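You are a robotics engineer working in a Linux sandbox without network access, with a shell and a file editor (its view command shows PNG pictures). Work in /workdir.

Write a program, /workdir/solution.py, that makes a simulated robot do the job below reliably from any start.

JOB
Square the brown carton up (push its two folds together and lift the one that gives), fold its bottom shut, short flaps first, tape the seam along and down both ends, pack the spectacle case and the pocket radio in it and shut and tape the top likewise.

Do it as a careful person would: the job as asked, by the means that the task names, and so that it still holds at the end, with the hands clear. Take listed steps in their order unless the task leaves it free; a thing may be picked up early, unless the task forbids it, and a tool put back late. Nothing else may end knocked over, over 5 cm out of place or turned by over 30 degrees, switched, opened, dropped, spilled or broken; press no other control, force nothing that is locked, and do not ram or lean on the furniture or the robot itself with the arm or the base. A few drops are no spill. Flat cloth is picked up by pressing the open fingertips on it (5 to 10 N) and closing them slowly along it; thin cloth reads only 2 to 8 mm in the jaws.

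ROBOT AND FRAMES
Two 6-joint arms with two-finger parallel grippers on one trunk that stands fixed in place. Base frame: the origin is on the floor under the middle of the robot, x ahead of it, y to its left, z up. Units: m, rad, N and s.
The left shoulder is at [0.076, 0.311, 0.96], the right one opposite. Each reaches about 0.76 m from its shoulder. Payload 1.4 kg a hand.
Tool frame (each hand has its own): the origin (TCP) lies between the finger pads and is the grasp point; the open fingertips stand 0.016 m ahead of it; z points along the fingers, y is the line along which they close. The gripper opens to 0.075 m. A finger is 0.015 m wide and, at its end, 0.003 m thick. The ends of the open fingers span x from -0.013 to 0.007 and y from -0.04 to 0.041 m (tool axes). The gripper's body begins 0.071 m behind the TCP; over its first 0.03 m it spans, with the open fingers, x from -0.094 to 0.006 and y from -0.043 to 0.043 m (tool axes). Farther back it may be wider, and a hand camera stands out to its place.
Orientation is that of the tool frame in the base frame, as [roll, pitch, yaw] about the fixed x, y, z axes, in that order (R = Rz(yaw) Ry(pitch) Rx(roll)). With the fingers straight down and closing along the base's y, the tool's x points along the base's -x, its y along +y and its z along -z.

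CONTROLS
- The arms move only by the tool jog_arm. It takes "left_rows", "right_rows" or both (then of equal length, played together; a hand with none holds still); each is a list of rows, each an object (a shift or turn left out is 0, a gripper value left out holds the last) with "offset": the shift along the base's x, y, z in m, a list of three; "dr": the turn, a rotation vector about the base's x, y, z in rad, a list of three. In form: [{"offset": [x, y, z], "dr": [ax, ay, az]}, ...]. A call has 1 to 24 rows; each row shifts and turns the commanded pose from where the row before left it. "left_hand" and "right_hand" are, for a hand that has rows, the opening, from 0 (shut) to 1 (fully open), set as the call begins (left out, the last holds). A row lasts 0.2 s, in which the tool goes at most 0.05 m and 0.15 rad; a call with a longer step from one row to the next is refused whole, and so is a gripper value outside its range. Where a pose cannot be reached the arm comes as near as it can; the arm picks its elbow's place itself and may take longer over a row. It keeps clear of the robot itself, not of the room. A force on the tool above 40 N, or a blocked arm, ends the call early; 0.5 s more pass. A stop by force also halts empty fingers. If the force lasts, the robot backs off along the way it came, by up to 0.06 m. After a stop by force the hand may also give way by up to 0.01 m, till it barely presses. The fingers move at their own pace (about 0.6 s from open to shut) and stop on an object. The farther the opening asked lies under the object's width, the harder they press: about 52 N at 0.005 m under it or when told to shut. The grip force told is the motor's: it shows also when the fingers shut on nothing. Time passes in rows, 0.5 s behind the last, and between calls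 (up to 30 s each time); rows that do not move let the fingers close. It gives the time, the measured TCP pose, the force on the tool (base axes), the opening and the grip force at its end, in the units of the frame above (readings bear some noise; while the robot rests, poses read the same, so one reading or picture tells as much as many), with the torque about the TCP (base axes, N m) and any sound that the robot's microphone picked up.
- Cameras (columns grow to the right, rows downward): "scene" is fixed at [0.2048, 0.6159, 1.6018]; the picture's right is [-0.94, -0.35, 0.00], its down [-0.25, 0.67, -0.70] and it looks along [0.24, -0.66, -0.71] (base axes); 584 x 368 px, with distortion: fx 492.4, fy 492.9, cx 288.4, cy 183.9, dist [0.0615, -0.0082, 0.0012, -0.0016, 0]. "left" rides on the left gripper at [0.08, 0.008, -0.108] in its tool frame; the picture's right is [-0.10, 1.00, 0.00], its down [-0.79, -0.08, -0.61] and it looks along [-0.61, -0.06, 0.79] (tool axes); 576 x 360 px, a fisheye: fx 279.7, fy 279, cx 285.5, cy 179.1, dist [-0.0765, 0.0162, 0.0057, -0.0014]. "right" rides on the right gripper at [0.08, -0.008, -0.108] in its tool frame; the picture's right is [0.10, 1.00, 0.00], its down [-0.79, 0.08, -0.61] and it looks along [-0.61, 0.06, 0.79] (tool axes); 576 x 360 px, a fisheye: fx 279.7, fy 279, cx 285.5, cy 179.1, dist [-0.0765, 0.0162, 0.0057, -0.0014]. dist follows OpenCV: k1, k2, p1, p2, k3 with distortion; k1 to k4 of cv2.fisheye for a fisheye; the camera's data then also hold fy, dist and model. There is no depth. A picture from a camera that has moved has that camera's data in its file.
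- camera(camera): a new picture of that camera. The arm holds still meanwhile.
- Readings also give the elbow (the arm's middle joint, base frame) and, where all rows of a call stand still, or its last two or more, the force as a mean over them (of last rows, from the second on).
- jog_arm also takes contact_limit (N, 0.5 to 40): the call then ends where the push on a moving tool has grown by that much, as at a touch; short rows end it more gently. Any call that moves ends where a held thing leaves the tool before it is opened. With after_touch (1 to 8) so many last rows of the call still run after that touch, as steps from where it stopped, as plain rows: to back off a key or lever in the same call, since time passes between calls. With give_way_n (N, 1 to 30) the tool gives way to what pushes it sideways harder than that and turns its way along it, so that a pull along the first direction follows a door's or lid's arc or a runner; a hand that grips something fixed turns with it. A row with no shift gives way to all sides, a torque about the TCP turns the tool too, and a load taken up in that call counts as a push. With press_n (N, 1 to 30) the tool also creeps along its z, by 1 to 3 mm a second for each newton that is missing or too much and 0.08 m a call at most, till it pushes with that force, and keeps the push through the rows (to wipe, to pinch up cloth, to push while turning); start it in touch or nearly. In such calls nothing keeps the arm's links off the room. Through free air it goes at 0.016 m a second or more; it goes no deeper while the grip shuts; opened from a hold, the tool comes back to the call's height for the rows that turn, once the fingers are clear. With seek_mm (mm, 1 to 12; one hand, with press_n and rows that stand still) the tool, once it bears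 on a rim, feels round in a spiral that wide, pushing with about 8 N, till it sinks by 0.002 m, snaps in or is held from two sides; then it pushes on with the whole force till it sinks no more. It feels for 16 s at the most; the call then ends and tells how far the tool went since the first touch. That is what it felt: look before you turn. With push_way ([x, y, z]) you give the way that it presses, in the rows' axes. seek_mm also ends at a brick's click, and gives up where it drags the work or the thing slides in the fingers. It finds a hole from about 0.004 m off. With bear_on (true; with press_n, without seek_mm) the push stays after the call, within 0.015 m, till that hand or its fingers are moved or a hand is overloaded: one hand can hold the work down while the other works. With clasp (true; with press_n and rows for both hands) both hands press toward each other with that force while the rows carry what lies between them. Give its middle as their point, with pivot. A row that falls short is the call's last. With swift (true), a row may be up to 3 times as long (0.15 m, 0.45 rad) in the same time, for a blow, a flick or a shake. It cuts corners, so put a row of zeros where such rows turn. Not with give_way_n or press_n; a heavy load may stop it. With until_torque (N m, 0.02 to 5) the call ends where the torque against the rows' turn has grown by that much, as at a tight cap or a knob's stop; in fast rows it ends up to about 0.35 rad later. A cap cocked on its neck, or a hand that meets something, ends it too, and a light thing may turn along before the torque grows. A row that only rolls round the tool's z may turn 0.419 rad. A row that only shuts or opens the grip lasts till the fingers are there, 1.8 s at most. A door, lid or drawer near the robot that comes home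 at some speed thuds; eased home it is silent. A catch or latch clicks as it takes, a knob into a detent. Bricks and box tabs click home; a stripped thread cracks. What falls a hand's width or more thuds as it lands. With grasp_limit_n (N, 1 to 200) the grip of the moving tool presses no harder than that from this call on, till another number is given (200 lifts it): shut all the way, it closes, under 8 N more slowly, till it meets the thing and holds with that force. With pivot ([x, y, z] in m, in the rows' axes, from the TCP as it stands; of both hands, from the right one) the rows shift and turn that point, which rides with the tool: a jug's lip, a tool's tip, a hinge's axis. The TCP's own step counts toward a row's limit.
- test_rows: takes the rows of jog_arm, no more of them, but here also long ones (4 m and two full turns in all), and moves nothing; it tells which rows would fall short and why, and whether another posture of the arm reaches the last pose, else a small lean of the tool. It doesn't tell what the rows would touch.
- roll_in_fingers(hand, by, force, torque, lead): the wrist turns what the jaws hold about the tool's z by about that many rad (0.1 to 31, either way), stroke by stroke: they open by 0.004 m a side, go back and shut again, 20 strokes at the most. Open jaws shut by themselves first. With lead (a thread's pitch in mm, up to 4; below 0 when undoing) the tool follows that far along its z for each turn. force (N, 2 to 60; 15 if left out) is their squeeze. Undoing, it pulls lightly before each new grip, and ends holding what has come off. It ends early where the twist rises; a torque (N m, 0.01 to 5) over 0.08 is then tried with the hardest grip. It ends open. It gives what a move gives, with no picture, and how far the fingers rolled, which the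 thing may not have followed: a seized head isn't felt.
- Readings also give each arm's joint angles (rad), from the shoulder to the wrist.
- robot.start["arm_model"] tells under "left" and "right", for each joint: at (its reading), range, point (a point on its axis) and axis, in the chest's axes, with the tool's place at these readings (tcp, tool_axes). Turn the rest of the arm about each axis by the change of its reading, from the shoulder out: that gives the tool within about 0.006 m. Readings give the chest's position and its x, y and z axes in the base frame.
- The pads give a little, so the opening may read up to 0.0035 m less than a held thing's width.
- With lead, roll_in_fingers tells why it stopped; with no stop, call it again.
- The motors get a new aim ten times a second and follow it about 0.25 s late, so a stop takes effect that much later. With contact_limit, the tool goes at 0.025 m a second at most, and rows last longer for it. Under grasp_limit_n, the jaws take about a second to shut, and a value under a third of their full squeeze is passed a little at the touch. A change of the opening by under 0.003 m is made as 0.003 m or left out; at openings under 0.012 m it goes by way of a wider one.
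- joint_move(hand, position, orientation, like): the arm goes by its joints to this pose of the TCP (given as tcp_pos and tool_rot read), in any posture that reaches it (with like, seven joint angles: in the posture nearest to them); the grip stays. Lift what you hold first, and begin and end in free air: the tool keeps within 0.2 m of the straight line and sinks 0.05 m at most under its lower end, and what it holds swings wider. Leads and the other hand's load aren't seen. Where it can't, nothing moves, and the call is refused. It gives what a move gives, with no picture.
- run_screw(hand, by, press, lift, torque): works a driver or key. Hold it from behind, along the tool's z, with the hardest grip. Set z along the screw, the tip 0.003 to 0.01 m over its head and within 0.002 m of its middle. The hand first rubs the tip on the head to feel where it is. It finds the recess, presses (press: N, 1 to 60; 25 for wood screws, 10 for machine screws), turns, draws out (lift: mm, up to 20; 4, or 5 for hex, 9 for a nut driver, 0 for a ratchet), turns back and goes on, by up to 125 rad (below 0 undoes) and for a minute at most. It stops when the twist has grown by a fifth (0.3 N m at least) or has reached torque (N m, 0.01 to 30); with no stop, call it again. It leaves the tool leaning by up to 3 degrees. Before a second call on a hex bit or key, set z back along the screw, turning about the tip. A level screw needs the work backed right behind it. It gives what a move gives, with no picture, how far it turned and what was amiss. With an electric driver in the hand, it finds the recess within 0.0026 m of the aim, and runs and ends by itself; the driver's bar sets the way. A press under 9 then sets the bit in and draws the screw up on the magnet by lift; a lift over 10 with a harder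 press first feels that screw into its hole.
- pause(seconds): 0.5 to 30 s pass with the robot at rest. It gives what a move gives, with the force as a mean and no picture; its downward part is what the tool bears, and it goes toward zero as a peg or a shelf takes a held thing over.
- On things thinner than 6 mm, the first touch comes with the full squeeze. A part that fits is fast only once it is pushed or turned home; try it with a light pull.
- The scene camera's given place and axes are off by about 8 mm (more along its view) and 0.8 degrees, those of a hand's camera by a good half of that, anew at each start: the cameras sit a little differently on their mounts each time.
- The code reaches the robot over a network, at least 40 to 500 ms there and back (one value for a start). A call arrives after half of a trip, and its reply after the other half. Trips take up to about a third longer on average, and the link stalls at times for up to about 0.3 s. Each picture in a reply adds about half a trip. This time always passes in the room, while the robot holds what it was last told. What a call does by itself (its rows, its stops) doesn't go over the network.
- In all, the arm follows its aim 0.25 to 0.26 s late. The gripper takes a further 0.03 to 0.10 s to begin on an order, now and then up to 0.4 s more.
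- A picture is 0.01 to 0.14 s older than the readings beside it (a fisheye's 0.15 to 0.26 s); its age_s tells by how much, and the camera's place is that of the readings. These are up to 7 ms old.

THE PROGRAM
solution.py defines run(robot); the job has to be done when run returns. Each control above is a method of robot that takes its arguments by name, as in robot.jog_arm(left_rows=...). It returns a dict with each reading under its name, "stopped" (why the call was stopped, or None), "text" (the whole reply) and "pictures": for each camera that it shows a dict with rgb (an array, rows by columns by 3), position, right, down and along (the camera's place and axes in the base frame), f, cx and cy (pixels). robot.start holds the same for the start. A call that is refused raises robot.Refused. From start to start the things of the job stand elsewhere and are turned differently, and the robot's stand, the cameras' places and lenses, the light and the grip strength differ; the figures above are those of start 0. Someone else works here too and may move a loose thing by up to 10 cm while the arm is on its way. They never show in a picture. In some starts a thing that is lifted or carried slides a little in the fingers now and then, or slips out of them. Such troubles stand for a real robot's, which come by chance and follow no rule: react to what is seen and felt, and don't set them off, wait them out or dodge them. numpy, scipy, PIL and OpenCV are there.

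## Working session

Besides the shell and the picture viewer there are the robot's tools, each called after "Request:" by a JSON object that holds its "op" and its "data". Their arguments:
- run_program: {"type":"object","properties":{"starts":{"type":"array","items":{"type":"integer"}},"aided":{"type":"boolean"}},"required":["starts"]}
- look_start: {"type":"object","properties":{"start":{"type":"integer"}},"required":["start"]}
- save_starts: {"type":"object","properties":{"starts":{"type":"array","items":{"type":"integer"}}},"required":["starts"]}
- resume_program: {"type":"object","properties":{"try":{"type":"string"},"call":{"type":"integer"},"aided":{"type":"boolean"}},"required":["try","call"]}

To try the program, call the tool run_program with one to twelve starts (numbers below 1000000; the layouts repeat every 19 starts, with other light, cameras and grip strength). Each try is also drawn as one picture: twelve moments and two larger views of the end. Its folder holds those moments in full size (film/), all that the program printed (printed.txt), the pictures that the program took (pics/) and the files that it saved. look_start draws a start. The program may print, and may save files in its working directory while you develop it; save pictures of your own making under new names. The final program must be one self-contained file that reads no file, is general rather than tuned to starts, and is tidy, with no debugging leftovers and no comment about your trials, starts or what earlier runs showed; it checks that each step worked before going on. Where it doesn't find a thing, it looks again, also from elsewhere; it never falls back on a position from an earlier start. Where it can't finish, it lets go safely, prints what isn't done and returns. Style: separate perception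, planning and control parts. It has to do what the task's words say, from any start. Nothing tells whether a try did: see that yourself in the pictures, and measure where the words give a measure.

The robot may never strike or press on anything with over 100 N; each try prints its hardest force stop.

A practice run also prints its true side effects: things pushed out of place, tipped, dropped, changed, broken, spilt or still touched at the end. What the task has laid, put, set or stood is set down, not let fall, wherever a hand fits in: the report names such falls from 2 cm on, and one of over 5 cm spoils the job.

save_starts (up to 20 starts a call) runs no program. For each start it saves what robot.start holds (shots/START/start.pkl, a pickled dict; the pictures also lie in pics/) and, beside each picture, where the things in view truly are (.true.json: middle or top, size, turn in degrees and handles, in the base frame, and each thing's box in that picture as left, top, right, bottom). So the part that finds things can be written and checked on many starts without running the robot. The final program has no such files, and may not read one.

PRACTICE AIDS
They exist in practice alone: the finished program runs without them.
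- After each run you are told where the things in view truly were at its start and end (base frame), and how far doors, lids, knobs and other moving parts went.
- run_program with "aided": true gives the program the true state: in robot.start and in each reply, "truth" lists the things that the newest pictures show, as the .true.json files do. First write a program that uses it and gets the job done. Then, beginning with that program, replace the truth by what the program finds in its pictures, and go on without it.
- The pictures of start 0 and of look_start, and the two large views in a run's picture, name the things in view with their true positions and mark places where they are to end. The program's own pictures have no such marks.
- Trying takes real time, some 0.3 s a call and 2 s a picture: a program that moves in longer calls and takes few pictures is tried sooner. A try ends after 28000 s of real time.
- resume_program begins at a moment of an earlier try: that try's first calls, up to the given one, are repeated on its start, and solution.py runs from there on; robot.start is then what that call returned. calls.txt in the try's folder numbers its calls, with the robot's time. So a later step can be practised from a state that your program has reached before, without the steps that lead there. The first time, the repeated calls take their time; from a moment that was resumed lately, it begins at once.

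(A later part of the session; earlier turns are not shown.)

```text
truly, at the start (base frame, m): brown carton middle [0.481, -0.267, 0.737], turned -79.0 degrees; spectacle case middle [0.421, 0.017, 0.757], turned -173.0 degrees; brown carton inside top [0.442, -0.275, 0.813], turned -79.0 degrees; pocket radio middle [0.339, 0.009, 0.77], turned -87.0 degrees; brown carton left bottom flap middle [0.395, -0.248, 0.743], turned to 0.0 degrees (shut 90.0, open 0.0); brown carton front bottom flap middle [0.399, -0.284, 0.737], turned to 0.0 degrees (shut 90.0, open 0.0); brown carton left wall middle [0.474, -0.233, 0.743], turned to 2.0 degrees (shut 90.0, open 0.0); brown carton back bottom flap middle [0.428, -0.43, 0.746], turned to 0.0 degrees (shut 90.0, open 0.0); brown carton back wall middle [0.51, -0.414, 0.746], turned to 178.0 degrees (shut 90.0, open 0.0); brown carton left top flap middle [0.552, -0.217, 0.743], turned to 0.0 degrees (shut 90.0, open 0.0); brown carton front top flap middle [0.563, -0.25, 0.737], turned to 0.0 degrees (shut 90.0, open 0.0); lost property tray middle [0.381, 0.013, 0.742], turned -175.0 degrees; brown carton back top flap middle [0.593, -0.397, 0.746], turned to 0.0 degrees (shut 90.0, open 0.0); carton leaflet middle [0.714, -0.231, 0.868], turned -84.0 degrees
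truly, at the end (base frame, m): brown carton middle [0.344, -0.263, 0.856], turned -69.0 degrees; spectacle case middle [0.437, 0.022, 0.757], turned -172.0 degrees; brown carton inside top [0.416, -0.236, 0.896], turned -69.0 degrees; pocket radio middle [0.356, 0.014, 0.77], turned -86.0 degrees; brown carton front bottom flap middle [0.363, -0.256, 0.934], turned to 32.7 degrees (shut 90.0, open 0.0); brown carton left bottom flap middle [0.389, -0.17, 0.894], turned to 96.8 degrees (shut 90.0, open 0.0); brown carton right bottom flap middle [0.445, -0.307, 0.894], turned to 96.4 degrees (shut 90.0, open 0.0); brown carton left wall middle [0.377, -0.134, 0.856], turned to 87.4 degrees (shut 90.0, open 0.0); brown carton back bottom flap middle [0.47, -0.222, 0.934], turned to 33.8 degrees (shut 90.0, open 0.0); brown carton front top flap middle [0.344, -0.263, 0.773], turned to -0.1 degrees (shut 90.0, open 0.0); brown carton right wall middle [0.457, -0.343, 0.856], turned to 87.4 degrees (shut 90.0, open 0.0); brown carton back wall middle [0.49, -0.214, 0.856], turned to 92.6 degrees (shut 90.0, open 0.0); brown carton left top flap middle [0.377, -0.134, 0.777], turned to 0.0 degrees (shut 90.0, open 0.0); brown carton right top flap middle [0.457, -0.343, 0.777], turned to -0.1 degrees (shut 90.0, open 0.0); brown carton back top flap middle [0.489, -0.214, 0.773], turned to 0.2 degrees (shut 90.0, open 0.0); lost property tray middle [0.399, 0.014, 0.742], turned -173.0 degrees
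truly, parts that move: brown carton left bottom flap turns from 90 (shut) to 0 (open) degrees: 0 at the start, 0 to 160.6 on the way, 96.8 at the end; brown carton front bottom flap turns from 90 (shut) to 0 (open) degrees: 0 at the start, -0.9 to 59.2 on the way, 32.7 at the end; brown carton left wall turns from 90 (shut) to 0 (open) degrees: 2 at the start, 2 to 135 on the way, 87.4 at the end; brown carton back bottom flap turns from 90 (shut) to 0 (open) degrees: 0 at the start, -9.4 to 61 on the way, 33.8 at the end; brown carton back wall turns from 90 (shut) to 0 (open) degrees: 178 at the start, 45 to 178 on the way, 92.6 at the end; brown carton left top flap turns from 90 (shut) to 0 (open) degrees: 0 at the start, 0 to 0 on the way, 0 at the end; brown carton front top flap turns from 90 (shut) to 0 (open) degrees: 0 at the start, -0.1 to 3.2 on the way, -0.1 at the end; brown carton back top flap turns from 90 (shut) to 0 (open) degrees: 0 at the start, -1.1 to 0.6 on the way, 0.2 at the end
Trouble: a long flap springs back up.
Trouble: the flap is not between the fingers.
Trouble: the flap is not between the fingers.
Trouble: the flap is not between the fingers.
Trouble: the flap is not between the fingers.
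Not done: folding the bottom shut; laying the tape gun ready; taping the bottom; turning the carton over; standing it on its bottom; packing the spectacle case; packing the pocket radio; folding the top shut; taping the top; putting the tape gun back; putting the tray back; taking the hands clear.

start 1011: the program ran to its end; ended at 1236 s after 750 calls; force stops 0; side effects: none; picture: runs/110_start1011/film.png
truly, at the start (base frame, m): brown carton middle [0.548, -0.174, 0.737], turned -100.0 degrees; spectacle case middle [0.584, 0.072, 0.757], turned 96.0 degrees; brown carton inside top [0.509, -0.167, 0.813], turned -100.0 degrees; pocket radio middle [0.579, 0.154, 0.77], turned -178.0 degrees; brown carton back bottom flap middle [0.439, -0.307, 0.746], turned to 0.0 degrees (shut 90.0, open 0.0); brown carton right bottom flap middle [0.436, -0.342, 0.739], turned to -0.0 degrees (shut 90.0, open 0.0); brown carton front bottom flap middle [0.466, -0.159, 0.737], turned to 0.0 degrees (shut 90.0, open 0.0); brown carton left bottom flap middle [0.476, -0.126, 0.743], turned to 0.0 degrees (shut 90.0, open 0.0); brown carton back wall middle [0.521, -0.322, 0.746], turned to 178.0 degrees (shut 90.0, open 0.0); brown carton left wall middle [0.554, -0.14, 0.743], turned to 2.0 degrees (shut 90.0, open 0.0); brown carton back top flap middle [0.604, -0.337, 0.746], turned to 0.0 degrees (shut 90.0, open 0.0); brown carton front top flap middle [0.631, -0.189, 0.737], turned to 0.0 degrees (shut 90.0, open 0.0); brown carton left top flap middle [0.633, -0.154, 0.743], turned to 0.0 degrees (shut 90.0, open 0.0)
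truly, at the end (base frame, m): brown carton middle [0.592, -0.093, 0.782], turned -71.0 degrees; brown carton back top flap middle [0.483, -0.131, 0.828], turned to 90.2 degrees (shut 90.0, open 0.0); brown carton back wall middle [0.447, -0.143, 0.782], turned to 89.8 degrees (shut 90.0, open 0.0); brown carton right top flap middle [0.544, -0.188, 0.824], turned to 89.9 degrees (shut 90.0, open 0.0); brown carton left top flap middle [0.495, -0.048, 0.818], turned to 98.8 degrees (shut 90.0, open 0.0); brown carton front top flap middle [0.556, -0.106, 0.828], turned to 90.2 degrees (shut 90.0, open 0.0); brown carton right wall middle [0.556, -0.224, 0.782], turned to 90.2 degrees (shut 90.0, open 0.0); brown carton left wall middle [0.482, -0.013, 0.782], turned to 90.2 degrees (shut 90.0, open 0.0); brown carton left bottom flap middle [0.495, -0.049, 0.74], turned to 89.7 degrees (shut 90.0, open 0.0)
truly, parts that move: brown carton back bottom flap turns from 90 (shut) to 0 (open) degrees: 0 at the start, -8.7 to 90.5 on the way, 90 at the end; brown carton right bottom flap turns from 90 (shut) to 0 (open) degrees: -0 at the start, -0.1 to 163 on the way, 89.7 at the end; brown carton front bottom flap turns from 90 (shut) to 0 (open) degrees: 0 at the start, -1.6 to 90.5 on the way, 90 at the end; brown carton left bottom flap turns from 90 (shut) to 0 (open) degrees: 0 at the start, 0 to 160.4 on the way, 89.7 at the end; brown carton back wall turns from 90 (shut) to 0 (open) degrees: 178 at the start, 45 to 178 on the way, 89.8 at the end; brown carton left wall turns from 90 (shut) to 0 (open) degrees: 2 at the start, 2 to 135 on the way, 90.2 at the end; brown carton back top flap turns from 90 (shut) to 0 (open) degrees: 0 at the start, -1.5 to 90.3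 on the way, 90.2 at the end; brown carton front top flap turns from 90 (shut) to 0 (open) degrees: 0 at the start, -7.6 to 90.2 on the way, 90.2 at the end
The carton is packed and taped.
```

```bash
cd /workdir; ls runs | tail -20; ls runs/110_start1007 runs/110_start1010; cat runs/110_start1007/printed.txt | tail -30; echo ------; cat runs/110_start1010/printed.txt | tail -30; wc -l dev/src/*
```

```text
109_start66
109_start68
109_start69
109_start70
109_start71
109_start72
109_start73
109_start74
110_start1000
110_start1001
110_start1002
110_start1003
110_start1004
110_start1005
110_start1006
110_start1007
110_start1008
110_start1009
110_start1010
110_start1011
runs/110_start1007:
calls.txt
film
film.png
pics
printed.txt
solution.py

runs/110_start1010:
calls.txt
film
film.png
pics
printed.txt
solution.py
Trouble: stopped in row 5 (right hand): the arm was blocked; the commanded pose is now the measured one.
Trouble: a flap does not fold.
Trouble: a flap does not fold.
Trouble: a flap does not fold.
Trouble: a flap does not fold.
Trouble: a flap does not fold.
Not done: folding the top shut; taping the top; putting the tape gun back; putting the tray back; taking the hands clear.
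------
Trouble: a long flap springs back up.
Trouble: the flap is not between the fingers.
Trouble: the flap is not between the fingers.
Trouble: the flap is not between the fingers.
Trouble: the flap is not between the fingers.
Not done: folding the bottom shut; laying the tape gun ready; taping the bottom; turning the carton over; standing it on its bottom; packing the spectacle case; packing the pocket radio; folding the top shut; taping the top; putting the tape gun back; putting the tray back; taking the hands clear.
   146 dev/src/1_geometry.py
   105 dev/src/2_robot.py
   349 dev/src/3_things.py
   338 dev/src/4_perception.py
   841 dev/src/5_planning.py
   264 dev/src/6_control.py
   580 dev/src/7_skills.py
   236 dev/src/8_job.py
  2859 total
```

View /workdir/runs/110_start1007/film.png

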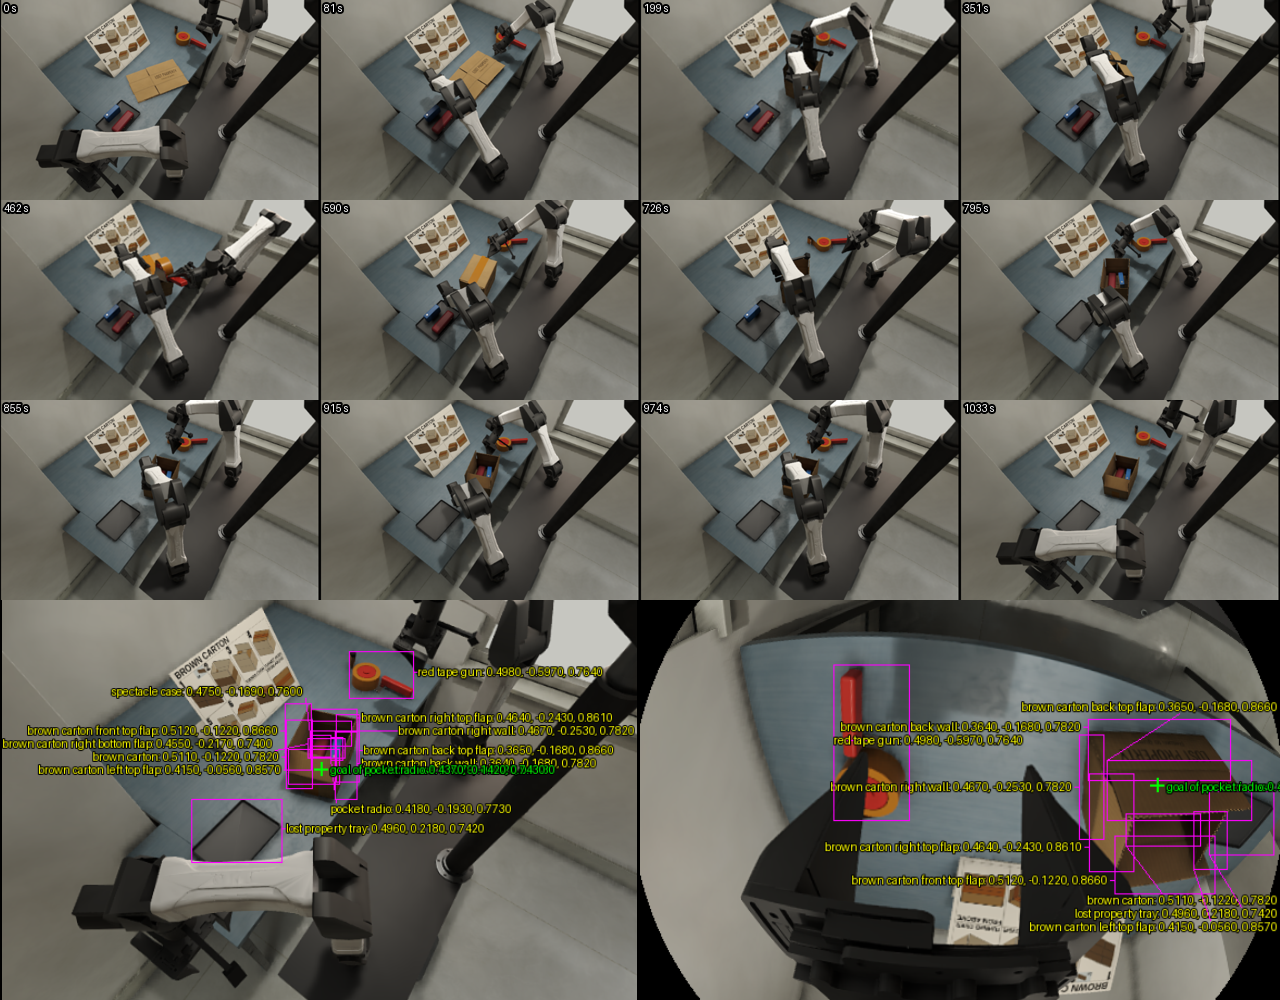

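```bash
cd /workdir; cat dev/src/7_skills.py | sed -n 1,420p
```

```text
# ======================================================================================================================
# Skills
# ======================================================================================================================
class Worker:
    """What the robot can do at this table. Each skill looks before it touches and checks what came of it."""

    def __init__(self, robot):
        self.world, self.arms = World(), Arms(robot, Calibration())
        self.eyes = Eyes(self.arms, self.world)
        self.holding, self.taken, self.slipped, self.packing, self.tape_laid = {}, {}, set(), None, False

    # ---------------------------------------------------------------------------------------------- going and looking
    def go(self, aims, gap=None, boxes=None):
        """Takes the hands to their aims, first the one whose aim is freer of the other arm."""
        def freedom(hand):
            spheres = ARMS[hand].spheres(ARMS[hand].solve(*aims[hand].pose())[0], self.arms.shape(hand))
            return room(spheres, [], self.arms.spheres(OTHER[hand]))[spheres[:, 2] > TABLE + 0.06].min()

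        for hand in sorted(aims, key=freedom, reverse=True):
            self.arms.travel(hand, aims[hand], boxes or self.world.obstacles(), gap)

    def survey(self):
        unseen = [span((0.2, -0.9, 0.7), (1.2, 0.6, 0.81)), span((0.57, -0.9, 0.7), (1.2, 0.6, 1.01))]
        views = []
        for eyes, targets in ((((0.27, 0.15, 1.15), (0.27, -0.42, 1.15)), (0.03, -0.4)),
                              (((0.33, 0.0, 1.1), (0.35, -0.6, 1.1)), (0.12, -0.55)),
                              (((0.35, 0.33, 1.1), (0.3, -0.22, 1.12)), (0.22, -0.22))):
            for hand, eye, y in zip(HANDS, eyes, targets):
                aim = viewpoint(hand, np.array([0.5, y, TABLE]), np.array(eye), unseen, self.arms.spheres(OTHER[hand]))
                self.go({hand: aim}, OPEN, unseen)
            views += self.eyes.shoot() if views else self.eyes.first_views()
            if self.eyes.survey(views):
                return
        raise Trouble('not all things of the job were found')

    def lookout(self, hand, thing, offset, boxes=()):
        """An aim from which the hand's camera sees a thing; the offset is ahead, outward and up from it."""
        eye = thing.centre + np.multiply(offset, [1, -SIDES[hand], 1])
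        return viewpoint(hand, thing.centre, eye, [*self.world.obstacles(), *thing.hull(), *boxes],
                         self.arms.spheres(OTHER[hand]))

    def stand_by(self, hand, carton):
        """Takes an idle hand to where it sees the carton and leaves room round it and above it."""
        kept_free = Box(carton.place + TABLE * UP, yawed(carton.yaw), np.array([0.2, 0.18, 0.42]))
        self.go({hand: self.lookout(hand, carton, (-0.1, 0.4, 0.24), [kept_free])})

    def free_hands(self):
        return [hand for hand in HANDS if hand not in self.holding and not self.arms.load[hand]]

    def inspect(self, name):
        """Finds a thing anew, with the free hands' cameras taken to one good viewpoint after another.

        The carton is looked at from both sides, a smaller thing by the hand on its side, an item also in the carton.
        """
        thing, carton = self.world.things[name], self.world.carton
        nearer = 'left' if thing.y > -0.2 or carton.holds(thing) else 'right'
        hands = [hand for hand in self.free_hands() if name == Carton.name or hand == nearer]
        outlooks = [(thing, offset) for offset in ((-0.17, 0.2, 0.24), (-0.05, 0.24, 0.2), (-0.2, 0.13, 0.32))]
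        if isinstance(thing, Item) and carton.shut:
            inward = [(carton, (-0.03, 0.03, 0.27)), (carton, (-0.01, 0.0, 0.32))]
            outlooks = inward + outlooks if carton.holds(thing) else outlooks + inward
        for target, offset in outlooks:
            for hand in hands:
                self.go({hand: self.lookout(hand, target, offset)})
            if self.eyes.locate(name, self.eyes.shoot()):
                return self.world.things[name]
        raise Trouble(f'the {name} is not to be seen as it should be')

    def check(self, name):
        """Finds a thing anew, from where the cameras are if that will do. Gives it."""
        return self.world.things[name] if self.eyes.locate(name, self.eyes.shoot()) else self.inspect(name)

    def approach(self, name, plan, gap):
        """Takes the hands to the first aims of a plan for a thing, anew if the thing proves to be elsewhere.

        The plan gives those aims and the rest of itself; this gives that rest.
        """
        confirmed = None
        for _ in range(5):
            thing = self.world.things[name]
            aims, rest = plan(thing)
            self.go(aims, gap)
            if self.holding or self.eyes.locate(name, self.eyes.shoot(), wary=True) or thing is confirmed:
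                if thing.apart(self.world.things[name]) < 0.02:
                    return rest
            else:
                confirmed = self.inspect(name)
                for hand in set(self.free_hands()) - set(aims):
                    self.stand_by(hand, self.world.carton)
        raise Trouble(f'the {name} does not stay where it is')

    def recover(self):
        """Frees the hands after something has gone wrong. A thing that is still in the fingers stays there."""
        arms, world = self.arms, self.world
        self.holding.clear()
        arms.wait(1)
        for hand in HANDS:
            grasp = arms.load[hand]
            if grasp and not arms.grips(hand, grasp.kind):
                held, arms.load[hand] = arms.held(hand), None
                thing = grasp.kind(*held.centre[:2], bearing(held.axes[:, 0]))
                world.put(thing, *thing.fallen())
                self.slipped.add(thing.name)
            arms.aim[hand], arms.bias[hand] = Aim(*arms.pose(hand), at=ZERO), np.zeros(6)
        arms.send({hand: [arms.aim[hand]] for hand in HANDS}, 0.01)
        boxes = [box for thing in world.things.values() for box in thing.parts()]
        for hand in HANDS:
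            if not arms.load[hand] and arms.gap(hand) > 0.001:
                arms.grip(hand, min(arms.gap(hand) + 0.015, OPEN), grasp_limit_n=200)
            if room(arms.spheres(hand), world.obstacles()).min() < 0.025:
                shift = way_out(hand, *arms.pose(hand), arms.shape(hand), boxes, arms.spheres(OTHER[hand]))
                arms.send({hand: [arms.aim[hand].moved(shift)]}, 0.012)

    # ---------------------------------------------------------------------------------------------------- squaring up
    def drag(self, target):
        """Slides the flat carton to a place under two fingertips. Pressing arms flex, so they aim a little short."""
        def spot(hand, carton):
            return carton.place + {'left': -0.145, 'right': 0.12}[hand] * carton.along + (TABLE + 3 * CARD) * UP

        def plan(carton):
            boxes = self.world.surroundings()
            axes = {hand: attitude(hand, [spot(hand, carton) + 0.05 * UP, spot(hand, carton), spot(hand, target)],
                                   [0, 0, 1], [boxes] * 3, tilt=30)[0] for hand in HANDS}
            return {hand: Aim(spot(hand, carton) + 0.05 * UP, axes[hand](0)) for hand in HANDS}, axes

        def aims_at(share, up=0.0, force=6.0):
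            there = carton.toward(target.at(target.place - 0.007 * heading(-15), target.yaw + 2), share)
            points = {hand: spot(hand, there) + landed[hand] + up * UP for hand in HANDS}
            return {hand: Aim(points[hand], axes[hand](share), -force * UP).bearable(hand, 0.055) for hand in HANDS}

        axes = self.approach(Carton.name, plan, 0.0)
        carton, landed = self.world.carton, dict.fromkeys(HANDS, ZERO)
        self.arms.reach(aims_at(0, 0.015, 0), within=0.005)
        landed = {hand: error * [1, 1, 0] for hand, error in self.arms.track(aims_at, [0, 0], 0.012, UP).items()}
        note('drag', 0, *landed.values())
        shares = [*np.linspace(0, 1, 2 + int(carton.apart(target) / 0.02)), 1]
        for first, last in pairwise(shares):
            self.arms.track(aims_at, thirds(first, last), feel=UP)
            note('drag', last, *map(self.arms.point, HANDS))
        self.arms.sweep(lambda up: aims_at(1, up, 0), [0, 0.05])
        self.world.put(carton.toward(target, 1))

    def prise(self, push, attitude):
        """Pushes the flat carton's folds together till the right one lifts, and lets it sink back as far as it will."""
        def plan(carton):
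            squaring = Squaring(carton, attitude)
            return {'left': squaring.backing(0, 0, 0.04), 'right': squaring.prising(0, 0.032, 0.04)}, None

        def beside(off, force=0.0):
            return {'left': squaring.backing(0, force=0.5 * force * along - 6 * UP),
                    'right': squaring.prising(0, off, 0, -force * along - 3 * UP)}

        def pushing(corner):
            force = np.interp(corner, [12, 25, 45], [push, 11, 6])
            way = unit(squaring.left_fold + 0.08 * along - squaring.right_fold(corner))
            return {'left': squaring.backing(corner, force=0.9 * force * along - 6 * UP),
                    'right': squaring.prising(corner, force=force * way)}

        def easing(corner):
            return {'left': squaring.backing(30, force=2 * along - 3 * UP),
                    'right': squaring.prising(corner, 0.004 + 0.02 * (45 - corner) / 30)}

        self.approach(Carton.name, plan, 0.0)
        squaring, along = Squaring(self.world.carton, attitude), self.world.carton.along
        self.world.put(squaring.raised(11), squaring.raised(2), squaring.raised(30))
        self.arms.reach({hand: aim.moved(0.012 * UP) for hand, aim in beside(0.032).items()})
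        self.arms.sweep(beside, [0.032], 0.006)
        self.arms.sweep(lambda force: beside(0, force), [6], 0.0045)
        self.arms.sweep(pushing, [2], 0.01)
        self.arms.sweep(pushing, np.linspace(2, 14, 8))
        self.arms.sweep(pushing, np.linspace(16, 45, 14))
        self.arms.sweep(easing, np.linspace(42, 14, 8))
        self.arms.send({'left': [squaring.backing(20, 0.004, 0.006), squaring.backing(20, 0.015, 0.04)],
                        'right': [squaring.prising(14, 0.035), squaring.prising(14, 0.035, 0.04)]})

    def erect(self):
        """Raises the walls past square and holds them there, so that they spring back to square."""
        def plan(carton):
            squaring = Squaring(carton)
            return {'left': squaring.backing(carton.corner, 0, 0.04),
                    'right': squaring.ramping(carton.corner, 0.042, 0.01)}, None

        def raising(corner):
            push = np.interp(corner, [12, 45, 90, 110, 125], [8, 4, 3, 1, 0])
            down = np.interp(corner, [12, 30, 70, 90, 125], [0, 1, 3, 4, 5])
            stand = np.interp(corner, [45, 90], [6, 3])
            return {'left': squaring.backing(corner, force=0.8 * push * along - stand * UP),
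                    'right': squaring.ramping(corner, force=-push * along - down * UP)}

        self.approach(Carton.name, plan, 0.0)
        corner, along, squaring = self.world.carton.corner, self.world.carton.along, Squaring(self.world.carton)
        self.world.put(*map(squaring.raised, (106, 80, 55, 30, 11)))
        self.arms.reach({'left': squaring.backing(corner, 0, 0.012), 'right': squaring.ramping(corner, 0.032)})
        self.arms.send({'left': [squaring.backing(corner, force=-6 * UP)], 'right': [squaring.ramping(corner, 0.005)]},
                       step=0.006)
        self.arms.sweep(raising, [corner], 0.0045)
        self.arms.sweep(raising, np.linspace(corner, 106, 2 + int((106 - corner) / 4)))
        self.arms.send({'left': [squaring.backing(90, 0.008, 0.005), squaring.backing(90, 0.025, 0.035)]})
        self.go({'left': self.lookout('left', squaring.raised(135), (-0.15, 0.26, 0.24))},
                boxes=self.world.surroundings() + self.world.carton.parts())
        self.arms.send({'right': [raising(corner)['right'] for corner in np.linspace(108, 140, 11)]})
        self.arms.wait(4)
        self.arms.send({'right': [squaring.ramping(corner, force=-UP) for corner in np.linspace(135, 110, 6)]
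                        + [squaring.ramping(110 - back, 0.0007 * back, 0.0007 * back) for back in range(4, 41, 5)]})
        self.world.put(*map(squaring.raised, (88, 60, 30, 11)))

    def feel_pinch(self, what):
        if not 0.001 < self.arms.gap('left') < 2 * CARD:
            raise Trouble(f'the {what} is not between the fingers')

    def upend(self, target):
        """Stands the lying carton up at a place, with its near mouth on top."""
        def plan(carton):
            upending = Upending(carton, target).choose_pinch(self.world.surroundings())
            return {'left': upending.astride(Upending.BACK)}, upending.pinch

        self.stand_by('right', min(self.world.carton, target, key=lambda carton: carton.y))
        arms, pinch = self.arms, self.approach(Carton.name, plan, Upending.GAP)
        upending = Upending(self.world.carton, target, pinch)
        arms.reach({'left': upending.astride(0.048)}, within=0.004)
        arms.send({'left': [upending.astride(0), upending.aim(0).moved(0.008 * UP, 0.4 * UP)]}, 0.012)
        arms.grip('left', 0.0, 7, grasp_limit_n=30)
        note('upend', 0, arms.gap('left'))
        self.feel_pinch('flap')
        self.world.put(target, upending.carton, replace(target, lying=True))
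        for first in np.arange(0.04, 1, 0.12):
            errors = arms.track(lambda share: {'left': upending.aim(share, force=0.7 * (share < 0.95) * UP)},
                                np.linspace(first, first + 0.12, 5)[1:])
            note('upend', first + 0.12, arms.gap('left'), errors)
        self.feel_pinch('flap')
        if norm(errors['left']) < 0.012:
            self.world.put(target)
        arms.grip('left', 0.03, grasp_limit_n=200)
        arms.send({'left': [upending.aim(1, back) for back in (0.01, 0.06)]})

    # ------------------------------------------------------------------------------ moving the carton between two tips
    def clasp(self, clasping_for):
        """Takes the carton between two fingertips and makes the move that a function gives for it."""
        def plan(carton):
            clasping = clasping_for(carton)
            axes = clasping.attitudes(self.world.surroundings())[0]
            aims = {hand: Aim(clasping.spot(hand, 0, clasping.apart + 0.035), axes[hand](0)) for hand in HANDS}
            return aims, (clasping, axes)

        def aims_at(share, off=0.0):
            along, push = clasping.along(share), 0.0 if off else clasping.force
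            return {hand: Aim(clasping.spot(hand, share, half + off), axes[hand](share), -side * push * along,
                              tip_toward(axes[hand](share), -side * along)).bearable(hand, 0.088)
                    for hand, side in SIDES.items()}

        planned, axes = self.approach(Carton.name, plan, 0.0)
        clasping, half, reached = replace(planned, carton=self.world.carton), planned.apart, 0
        self.world.put(clasping.outcome, clasping.carton)
        self.arms.reach(aims_at(0, 0.02), within=0.01)
        self.arms.reach(aims_at(0, 0.007), within=0.004)
        for share in [0, 0, *clasping.stops, 1]:
            errors = self.arms.sweep(aims_at, thirds(reached, share))
            along, reached = clasping.along(share), share
            wider = (errors['right'] - errors['left']) @ along / 2
            half += wider
            note('clasp', share, half, errors['left'], errors['right'])
            if abs(half - clasping.apart) > 0.012:
                raise Trouble('the carton is not between the fingertips')
            for hand, side in SIDES.items():
                self.arms.learn(hand, side * wider * along)
        self.arms.sweep(lambda off: aims_at(1, off), [1e-4, 0.015, 0.035])

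    # -------------------------------------------------------------------------------------------------------- folding
    def fold(self, *choices):
        """Of several choices of strokes for the hands, makes the easiest; the fingertips stay on the flaps."""
        def plan(carton):
            others = {OTHER[hand]: self.arms.spheres(hand) for hand in self.holding}
            strokes, axes = easiest_strokes(carton, choices, self.world.surroundings(), others)
            aims = {hand: Aim(stroke.touch(carton, 0, 0.025)[0], axes[hand](0)) for hand, stroke in strokes.items()}
            return aims, (strokes, axes)

        def aim(hand, bend, off=0.0):
            point, normal = strokes[hand].touch(carton, bend, off)
            turn = axes[hand](bend / full_bend(carton, {hand: strokes[hand]}))
            return Aim(point, turn, strokes[hand].force(carton, bend) * (off == 0), tip_toward(turn, -normal))

        strokes, axes = self.approach(Carton.name, plan, 0.0)
        carton = self.world.carton
        full = full_bend(carton, strokes)
        self.arms.reach({hand: aim(hand, 0, 0.012) for hand in strokes}, within=0.004)
        bends = [0, *np.linspace(0, full, 2 + int(full / 11)), full + 2]
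        for first, last in pairwise(bends):
            errors = self.arms.sweep(lambda bend: {hand: aim(hand, bend) for hand in strokes}, thirds(first, last))
            for hand, stroke in strokes.items():
                self.arms.learn(hand, errors[hand] * UP * stroke.holds(carton, last))
                reached = min(last, full_bend(carton, {hand: stroke}))
                back = [aim(hand, bend, 0.001).moved(0.012 * UP) for bend in np.linspace(reached, reached / 3, 10)]
                rise = (carton.centre[2] + 0.142 - back[-1].point[2]) * UP - 0.025 * back[-1].axes[:, 2] * [1, 1, 0]
                self.holding[hand] = back + [back[-1].moved(rise)]
            lag = max(errors[hand] @ stroke.touch(carton, last)[1] for hand, stroke in strokes.items())
            note('fold', last, lag * 1000, *errors.values(), *(self.arms.reading[hand + '_force'] for hand in strokes))
            if lag > 0.015:
                raise Trouble('a flap does not fold')
        self.world.put(carton.folded({stroke.wall: stroke.angle for stroke in strokes.values()}))

    def crease(self, wall):
        """Bends a long flap in so far that it stays over the short flaps' edges."""
        def plan(carton):
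            creasing = Creasing(carton, wall).choose_slant(self.world.surroundings(), self.arms.spheres('right'))
            return {'left': creasing.aim(carton.flaps[wall], 0.06)}, creasing.slant

        arms, slant = self.arms, self.approach(Carton.name, plan, Creasing.GAP)
        creasing, start = Creasing(self.world.carton, wall, slant), self.world.carton.flaps[wall]
        arms.reach({'left': creasing.aim(start, 0.045)}, within=0.004)
        arms.reach({'left': creasing.aim(start)}, 0.012, 0.004)
        arms.grip('left', 0.0, 7, grasp_limit_n=40)
        note('crease', 0, arms.gap('left'))
        self.feel_pinch('flap')
        for first, last in pairwise([*np.linspace(start, Creasing.DEEPEST, 7), Creasing.DEEPEST]):
            arms.track(lambda angle: {'left': creasing.aim(angle, force=-3 * cos(angle) * UP)}, thirds(first, last))
            note('crease', last, arms.gap('left'), arms.point('left', ZERO) - creasing.aim(last).point, arms.reading['left_force'])
        arms.wait(4)
        note('peek', 'creased')
        arms.sweep(lambda angle: {'left': creasing.aim(angle)}, np.linspace(Creasing.DEEPEST, Creasing.RESTING, 6))
        arms.grip('left', 0.02, grasp_limit_n=200)
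        arms.send({'left': [creasing.aim(Creasing.RESTING, back) for back in (0.01, 0.06)]})
        self.world.put(self.world.carton.folded({wall: Creasing.RESTING}))

    def let_go(self, *hands):
        """Takes the hands off what they hold, back the way they came."""
        self.arms.send({hand: self.holding.pop(hand) for hand in hands})

    # ------------------------------------------------------------------------------------------- taking and laying down
    def pick_up(self, hand, grasp, thing, skewed):
        """Grips a thing from close before it, in a grasp or a skewed form of it, and lifts it a little.

        If the fingers prove to have caught the tray's rim as well, they grip higher.
        """
        for higher in (0.0, 0.006, 0.011):
            if higher:
                self.arms.grip(hand, grasp.opening)
            self.arms.reach({hand: skewed.on(thing, higher)}, 0.012, 0.004)
            self.arms.grip(hand, 0.0, 8, grasp_limit_n=thing.SQUEEZE)
            note('gap', self.arms.gap(hand))
            if not (isinstance(thing, Item) and 0.002 < self.arms.gap(hand) - thing.width < 2 * Tray.width):
                break
        if not self.arms.grips(hand, thing):
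            raise Trouble(f'the {thing.name} is not in the fingers as it should be')
        self.arms.load[hand], self.taken[hand] = replace(grasp, point=grasp.point + higher * UP), thing
        self.slipped.discard(thing.name)
        del self.world.things[thing.name]
        self.arms.track(lambda up: {hand: skewed.on(thing, higher + up)}, [0, 0.015, 0.03], 0.01)

    def take(self, hand, grasp, rise):
        """Goes to a thing, grips it and lifts it. Gives the thing as it lay."""
        def plan(thing):
            skewed = grasp.skewed(hand, thing, self.world.obstacles(thing.name))[0]
            return {hand: skewed.before(thing)}, skewed

        skewed, thing = self.approach(grasp.kind.name, plan, grasp.opening), self.world.things[grasp.kind.name]
        self.arms.reach({hand: skewed.before(thing, 0.05)})
        self.pick_up(hand, grasp, thing, skewed)
        self.arms.send({hand: [skewed.on(thing, rise)]})
        return thing

    def lay(self, hand, thing, grasp):
        """Lowers the thing in the hand on to its place from a little above that, and opens the fingers."""
        self.arms.reach({hand: grasp.on(thing, 0.015)}, 0.012, 0.004)
        self.arms.send({hand: [grasp.on(thing), grasp.on(thing, 0, -thing.WEIGHT * UP)]}, 0.005)
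        self.arms.load[hand] = None
        self.arms.send({hand: [grasp.on(thing, -0.002)]}, 0.005)
        self.arms.grip(hand, thing.width + (0.03 if isinstance(thing, Gun) else 0.01))
        self.world.put(thing)
        self.arms.send({hand: [grasp.on(thing, 0.01), grasp.on(thing, 0.08)]}, 0.015)

    def lay_back(self, hand):
        """Lays the thing in the hand down where it was taken."""
        thing = self.taken[hand]
        grasp = self.arms.load[hand].skewed(hand, thing, self.world.obstacles())[0]
        self.go({hand: grasp.on(thing, 0.08)})
        self.lay(hand, thing, grasp)

    def move_gun(self, plan, *places):
        """Carries the tape gun low over the table, in a grasp that also suits these places, to where a plan has it."""
        if self.arms.load['right']:
            self.lay_back('right')
        carrying = carrying_for([self.check(Gun.name), *places], self.world)
        gun = self.take('right', carrying, 0.03)
        target, start = plan(gun, carrying), self.arms.aim['right']
        skew = turn_between(carrying.on(gun).axes, start.axes)

        def aims_at(share):
            tcp, axes = carrying.on(gun.toward(target, share), 0.03).pose()
            return {'right': Aim(tcp, turned(skew * (1 - share)) @ axes, at=ZERO)}

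        self.arms.track(aims_at, np.linspace(0, 1, 9))
        self.lay('right', target, carrying)
        if self.check(Gun.name).apart(target) > 0.03:
            raise Trouble('the tape gun does not lie where it should')

    def slide_tray(self, target):
        """Pinches the tray's rim and slides the tray to a place, with what is in it."""
        def plan(tray):
            pinch = pinch_for([tray, target], self.world)[0]
            return {'left': pinch.on(tray, 0.09)}, pinch

        arms, pinch = self.arms, self.approach(Tray.name, plan, RIM_PINCHES[0].opening)
        tray = self.world.things[Tray.name]
        arms.reach({'left': pinch.on(tray, 0.025)})
        arms.send({'left': [pinch.on(tray, 0.004), pinch.on(tray, 0, -3 * UP)]}, 0.006)
        arms.grip('left', 0.0, 7, grasp_limit_n=200)
        note('rim', arms.gap('left'), arms.point('left', pinch.on(tray).at) - tray.centre)
        self.feel_pinch('rim')
        for item in self.world.items:
            self.world.put(tray.carries(item, target), item)
        self.world.put(target, tray)
        for first, last in pairwise([*np.linspace(0, 1, 2 + int(tray.apart(target) / 0.025)), 1]):
            arms.track(lambda share: {'left': pinch.on(tray.toward(target, share))}, thirds(first, last), feel=UP)
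            note('slide', last, arms.point('left', arms.aim['left'].at) - arms.aim['left'].point, arms.gap('left'), arms.reading['left_force'])
        arms.grip('left', 0.02)
        arms.send({'left': [pinch.on(target, 0.01), pinch.on(target, 0.09)]}, 0.015)

    def stand_in_carton(self):
        """Stands the item in the left hand in its place in the carton."""
        packing, grasp = self.packing, self.arms.load['left']
```

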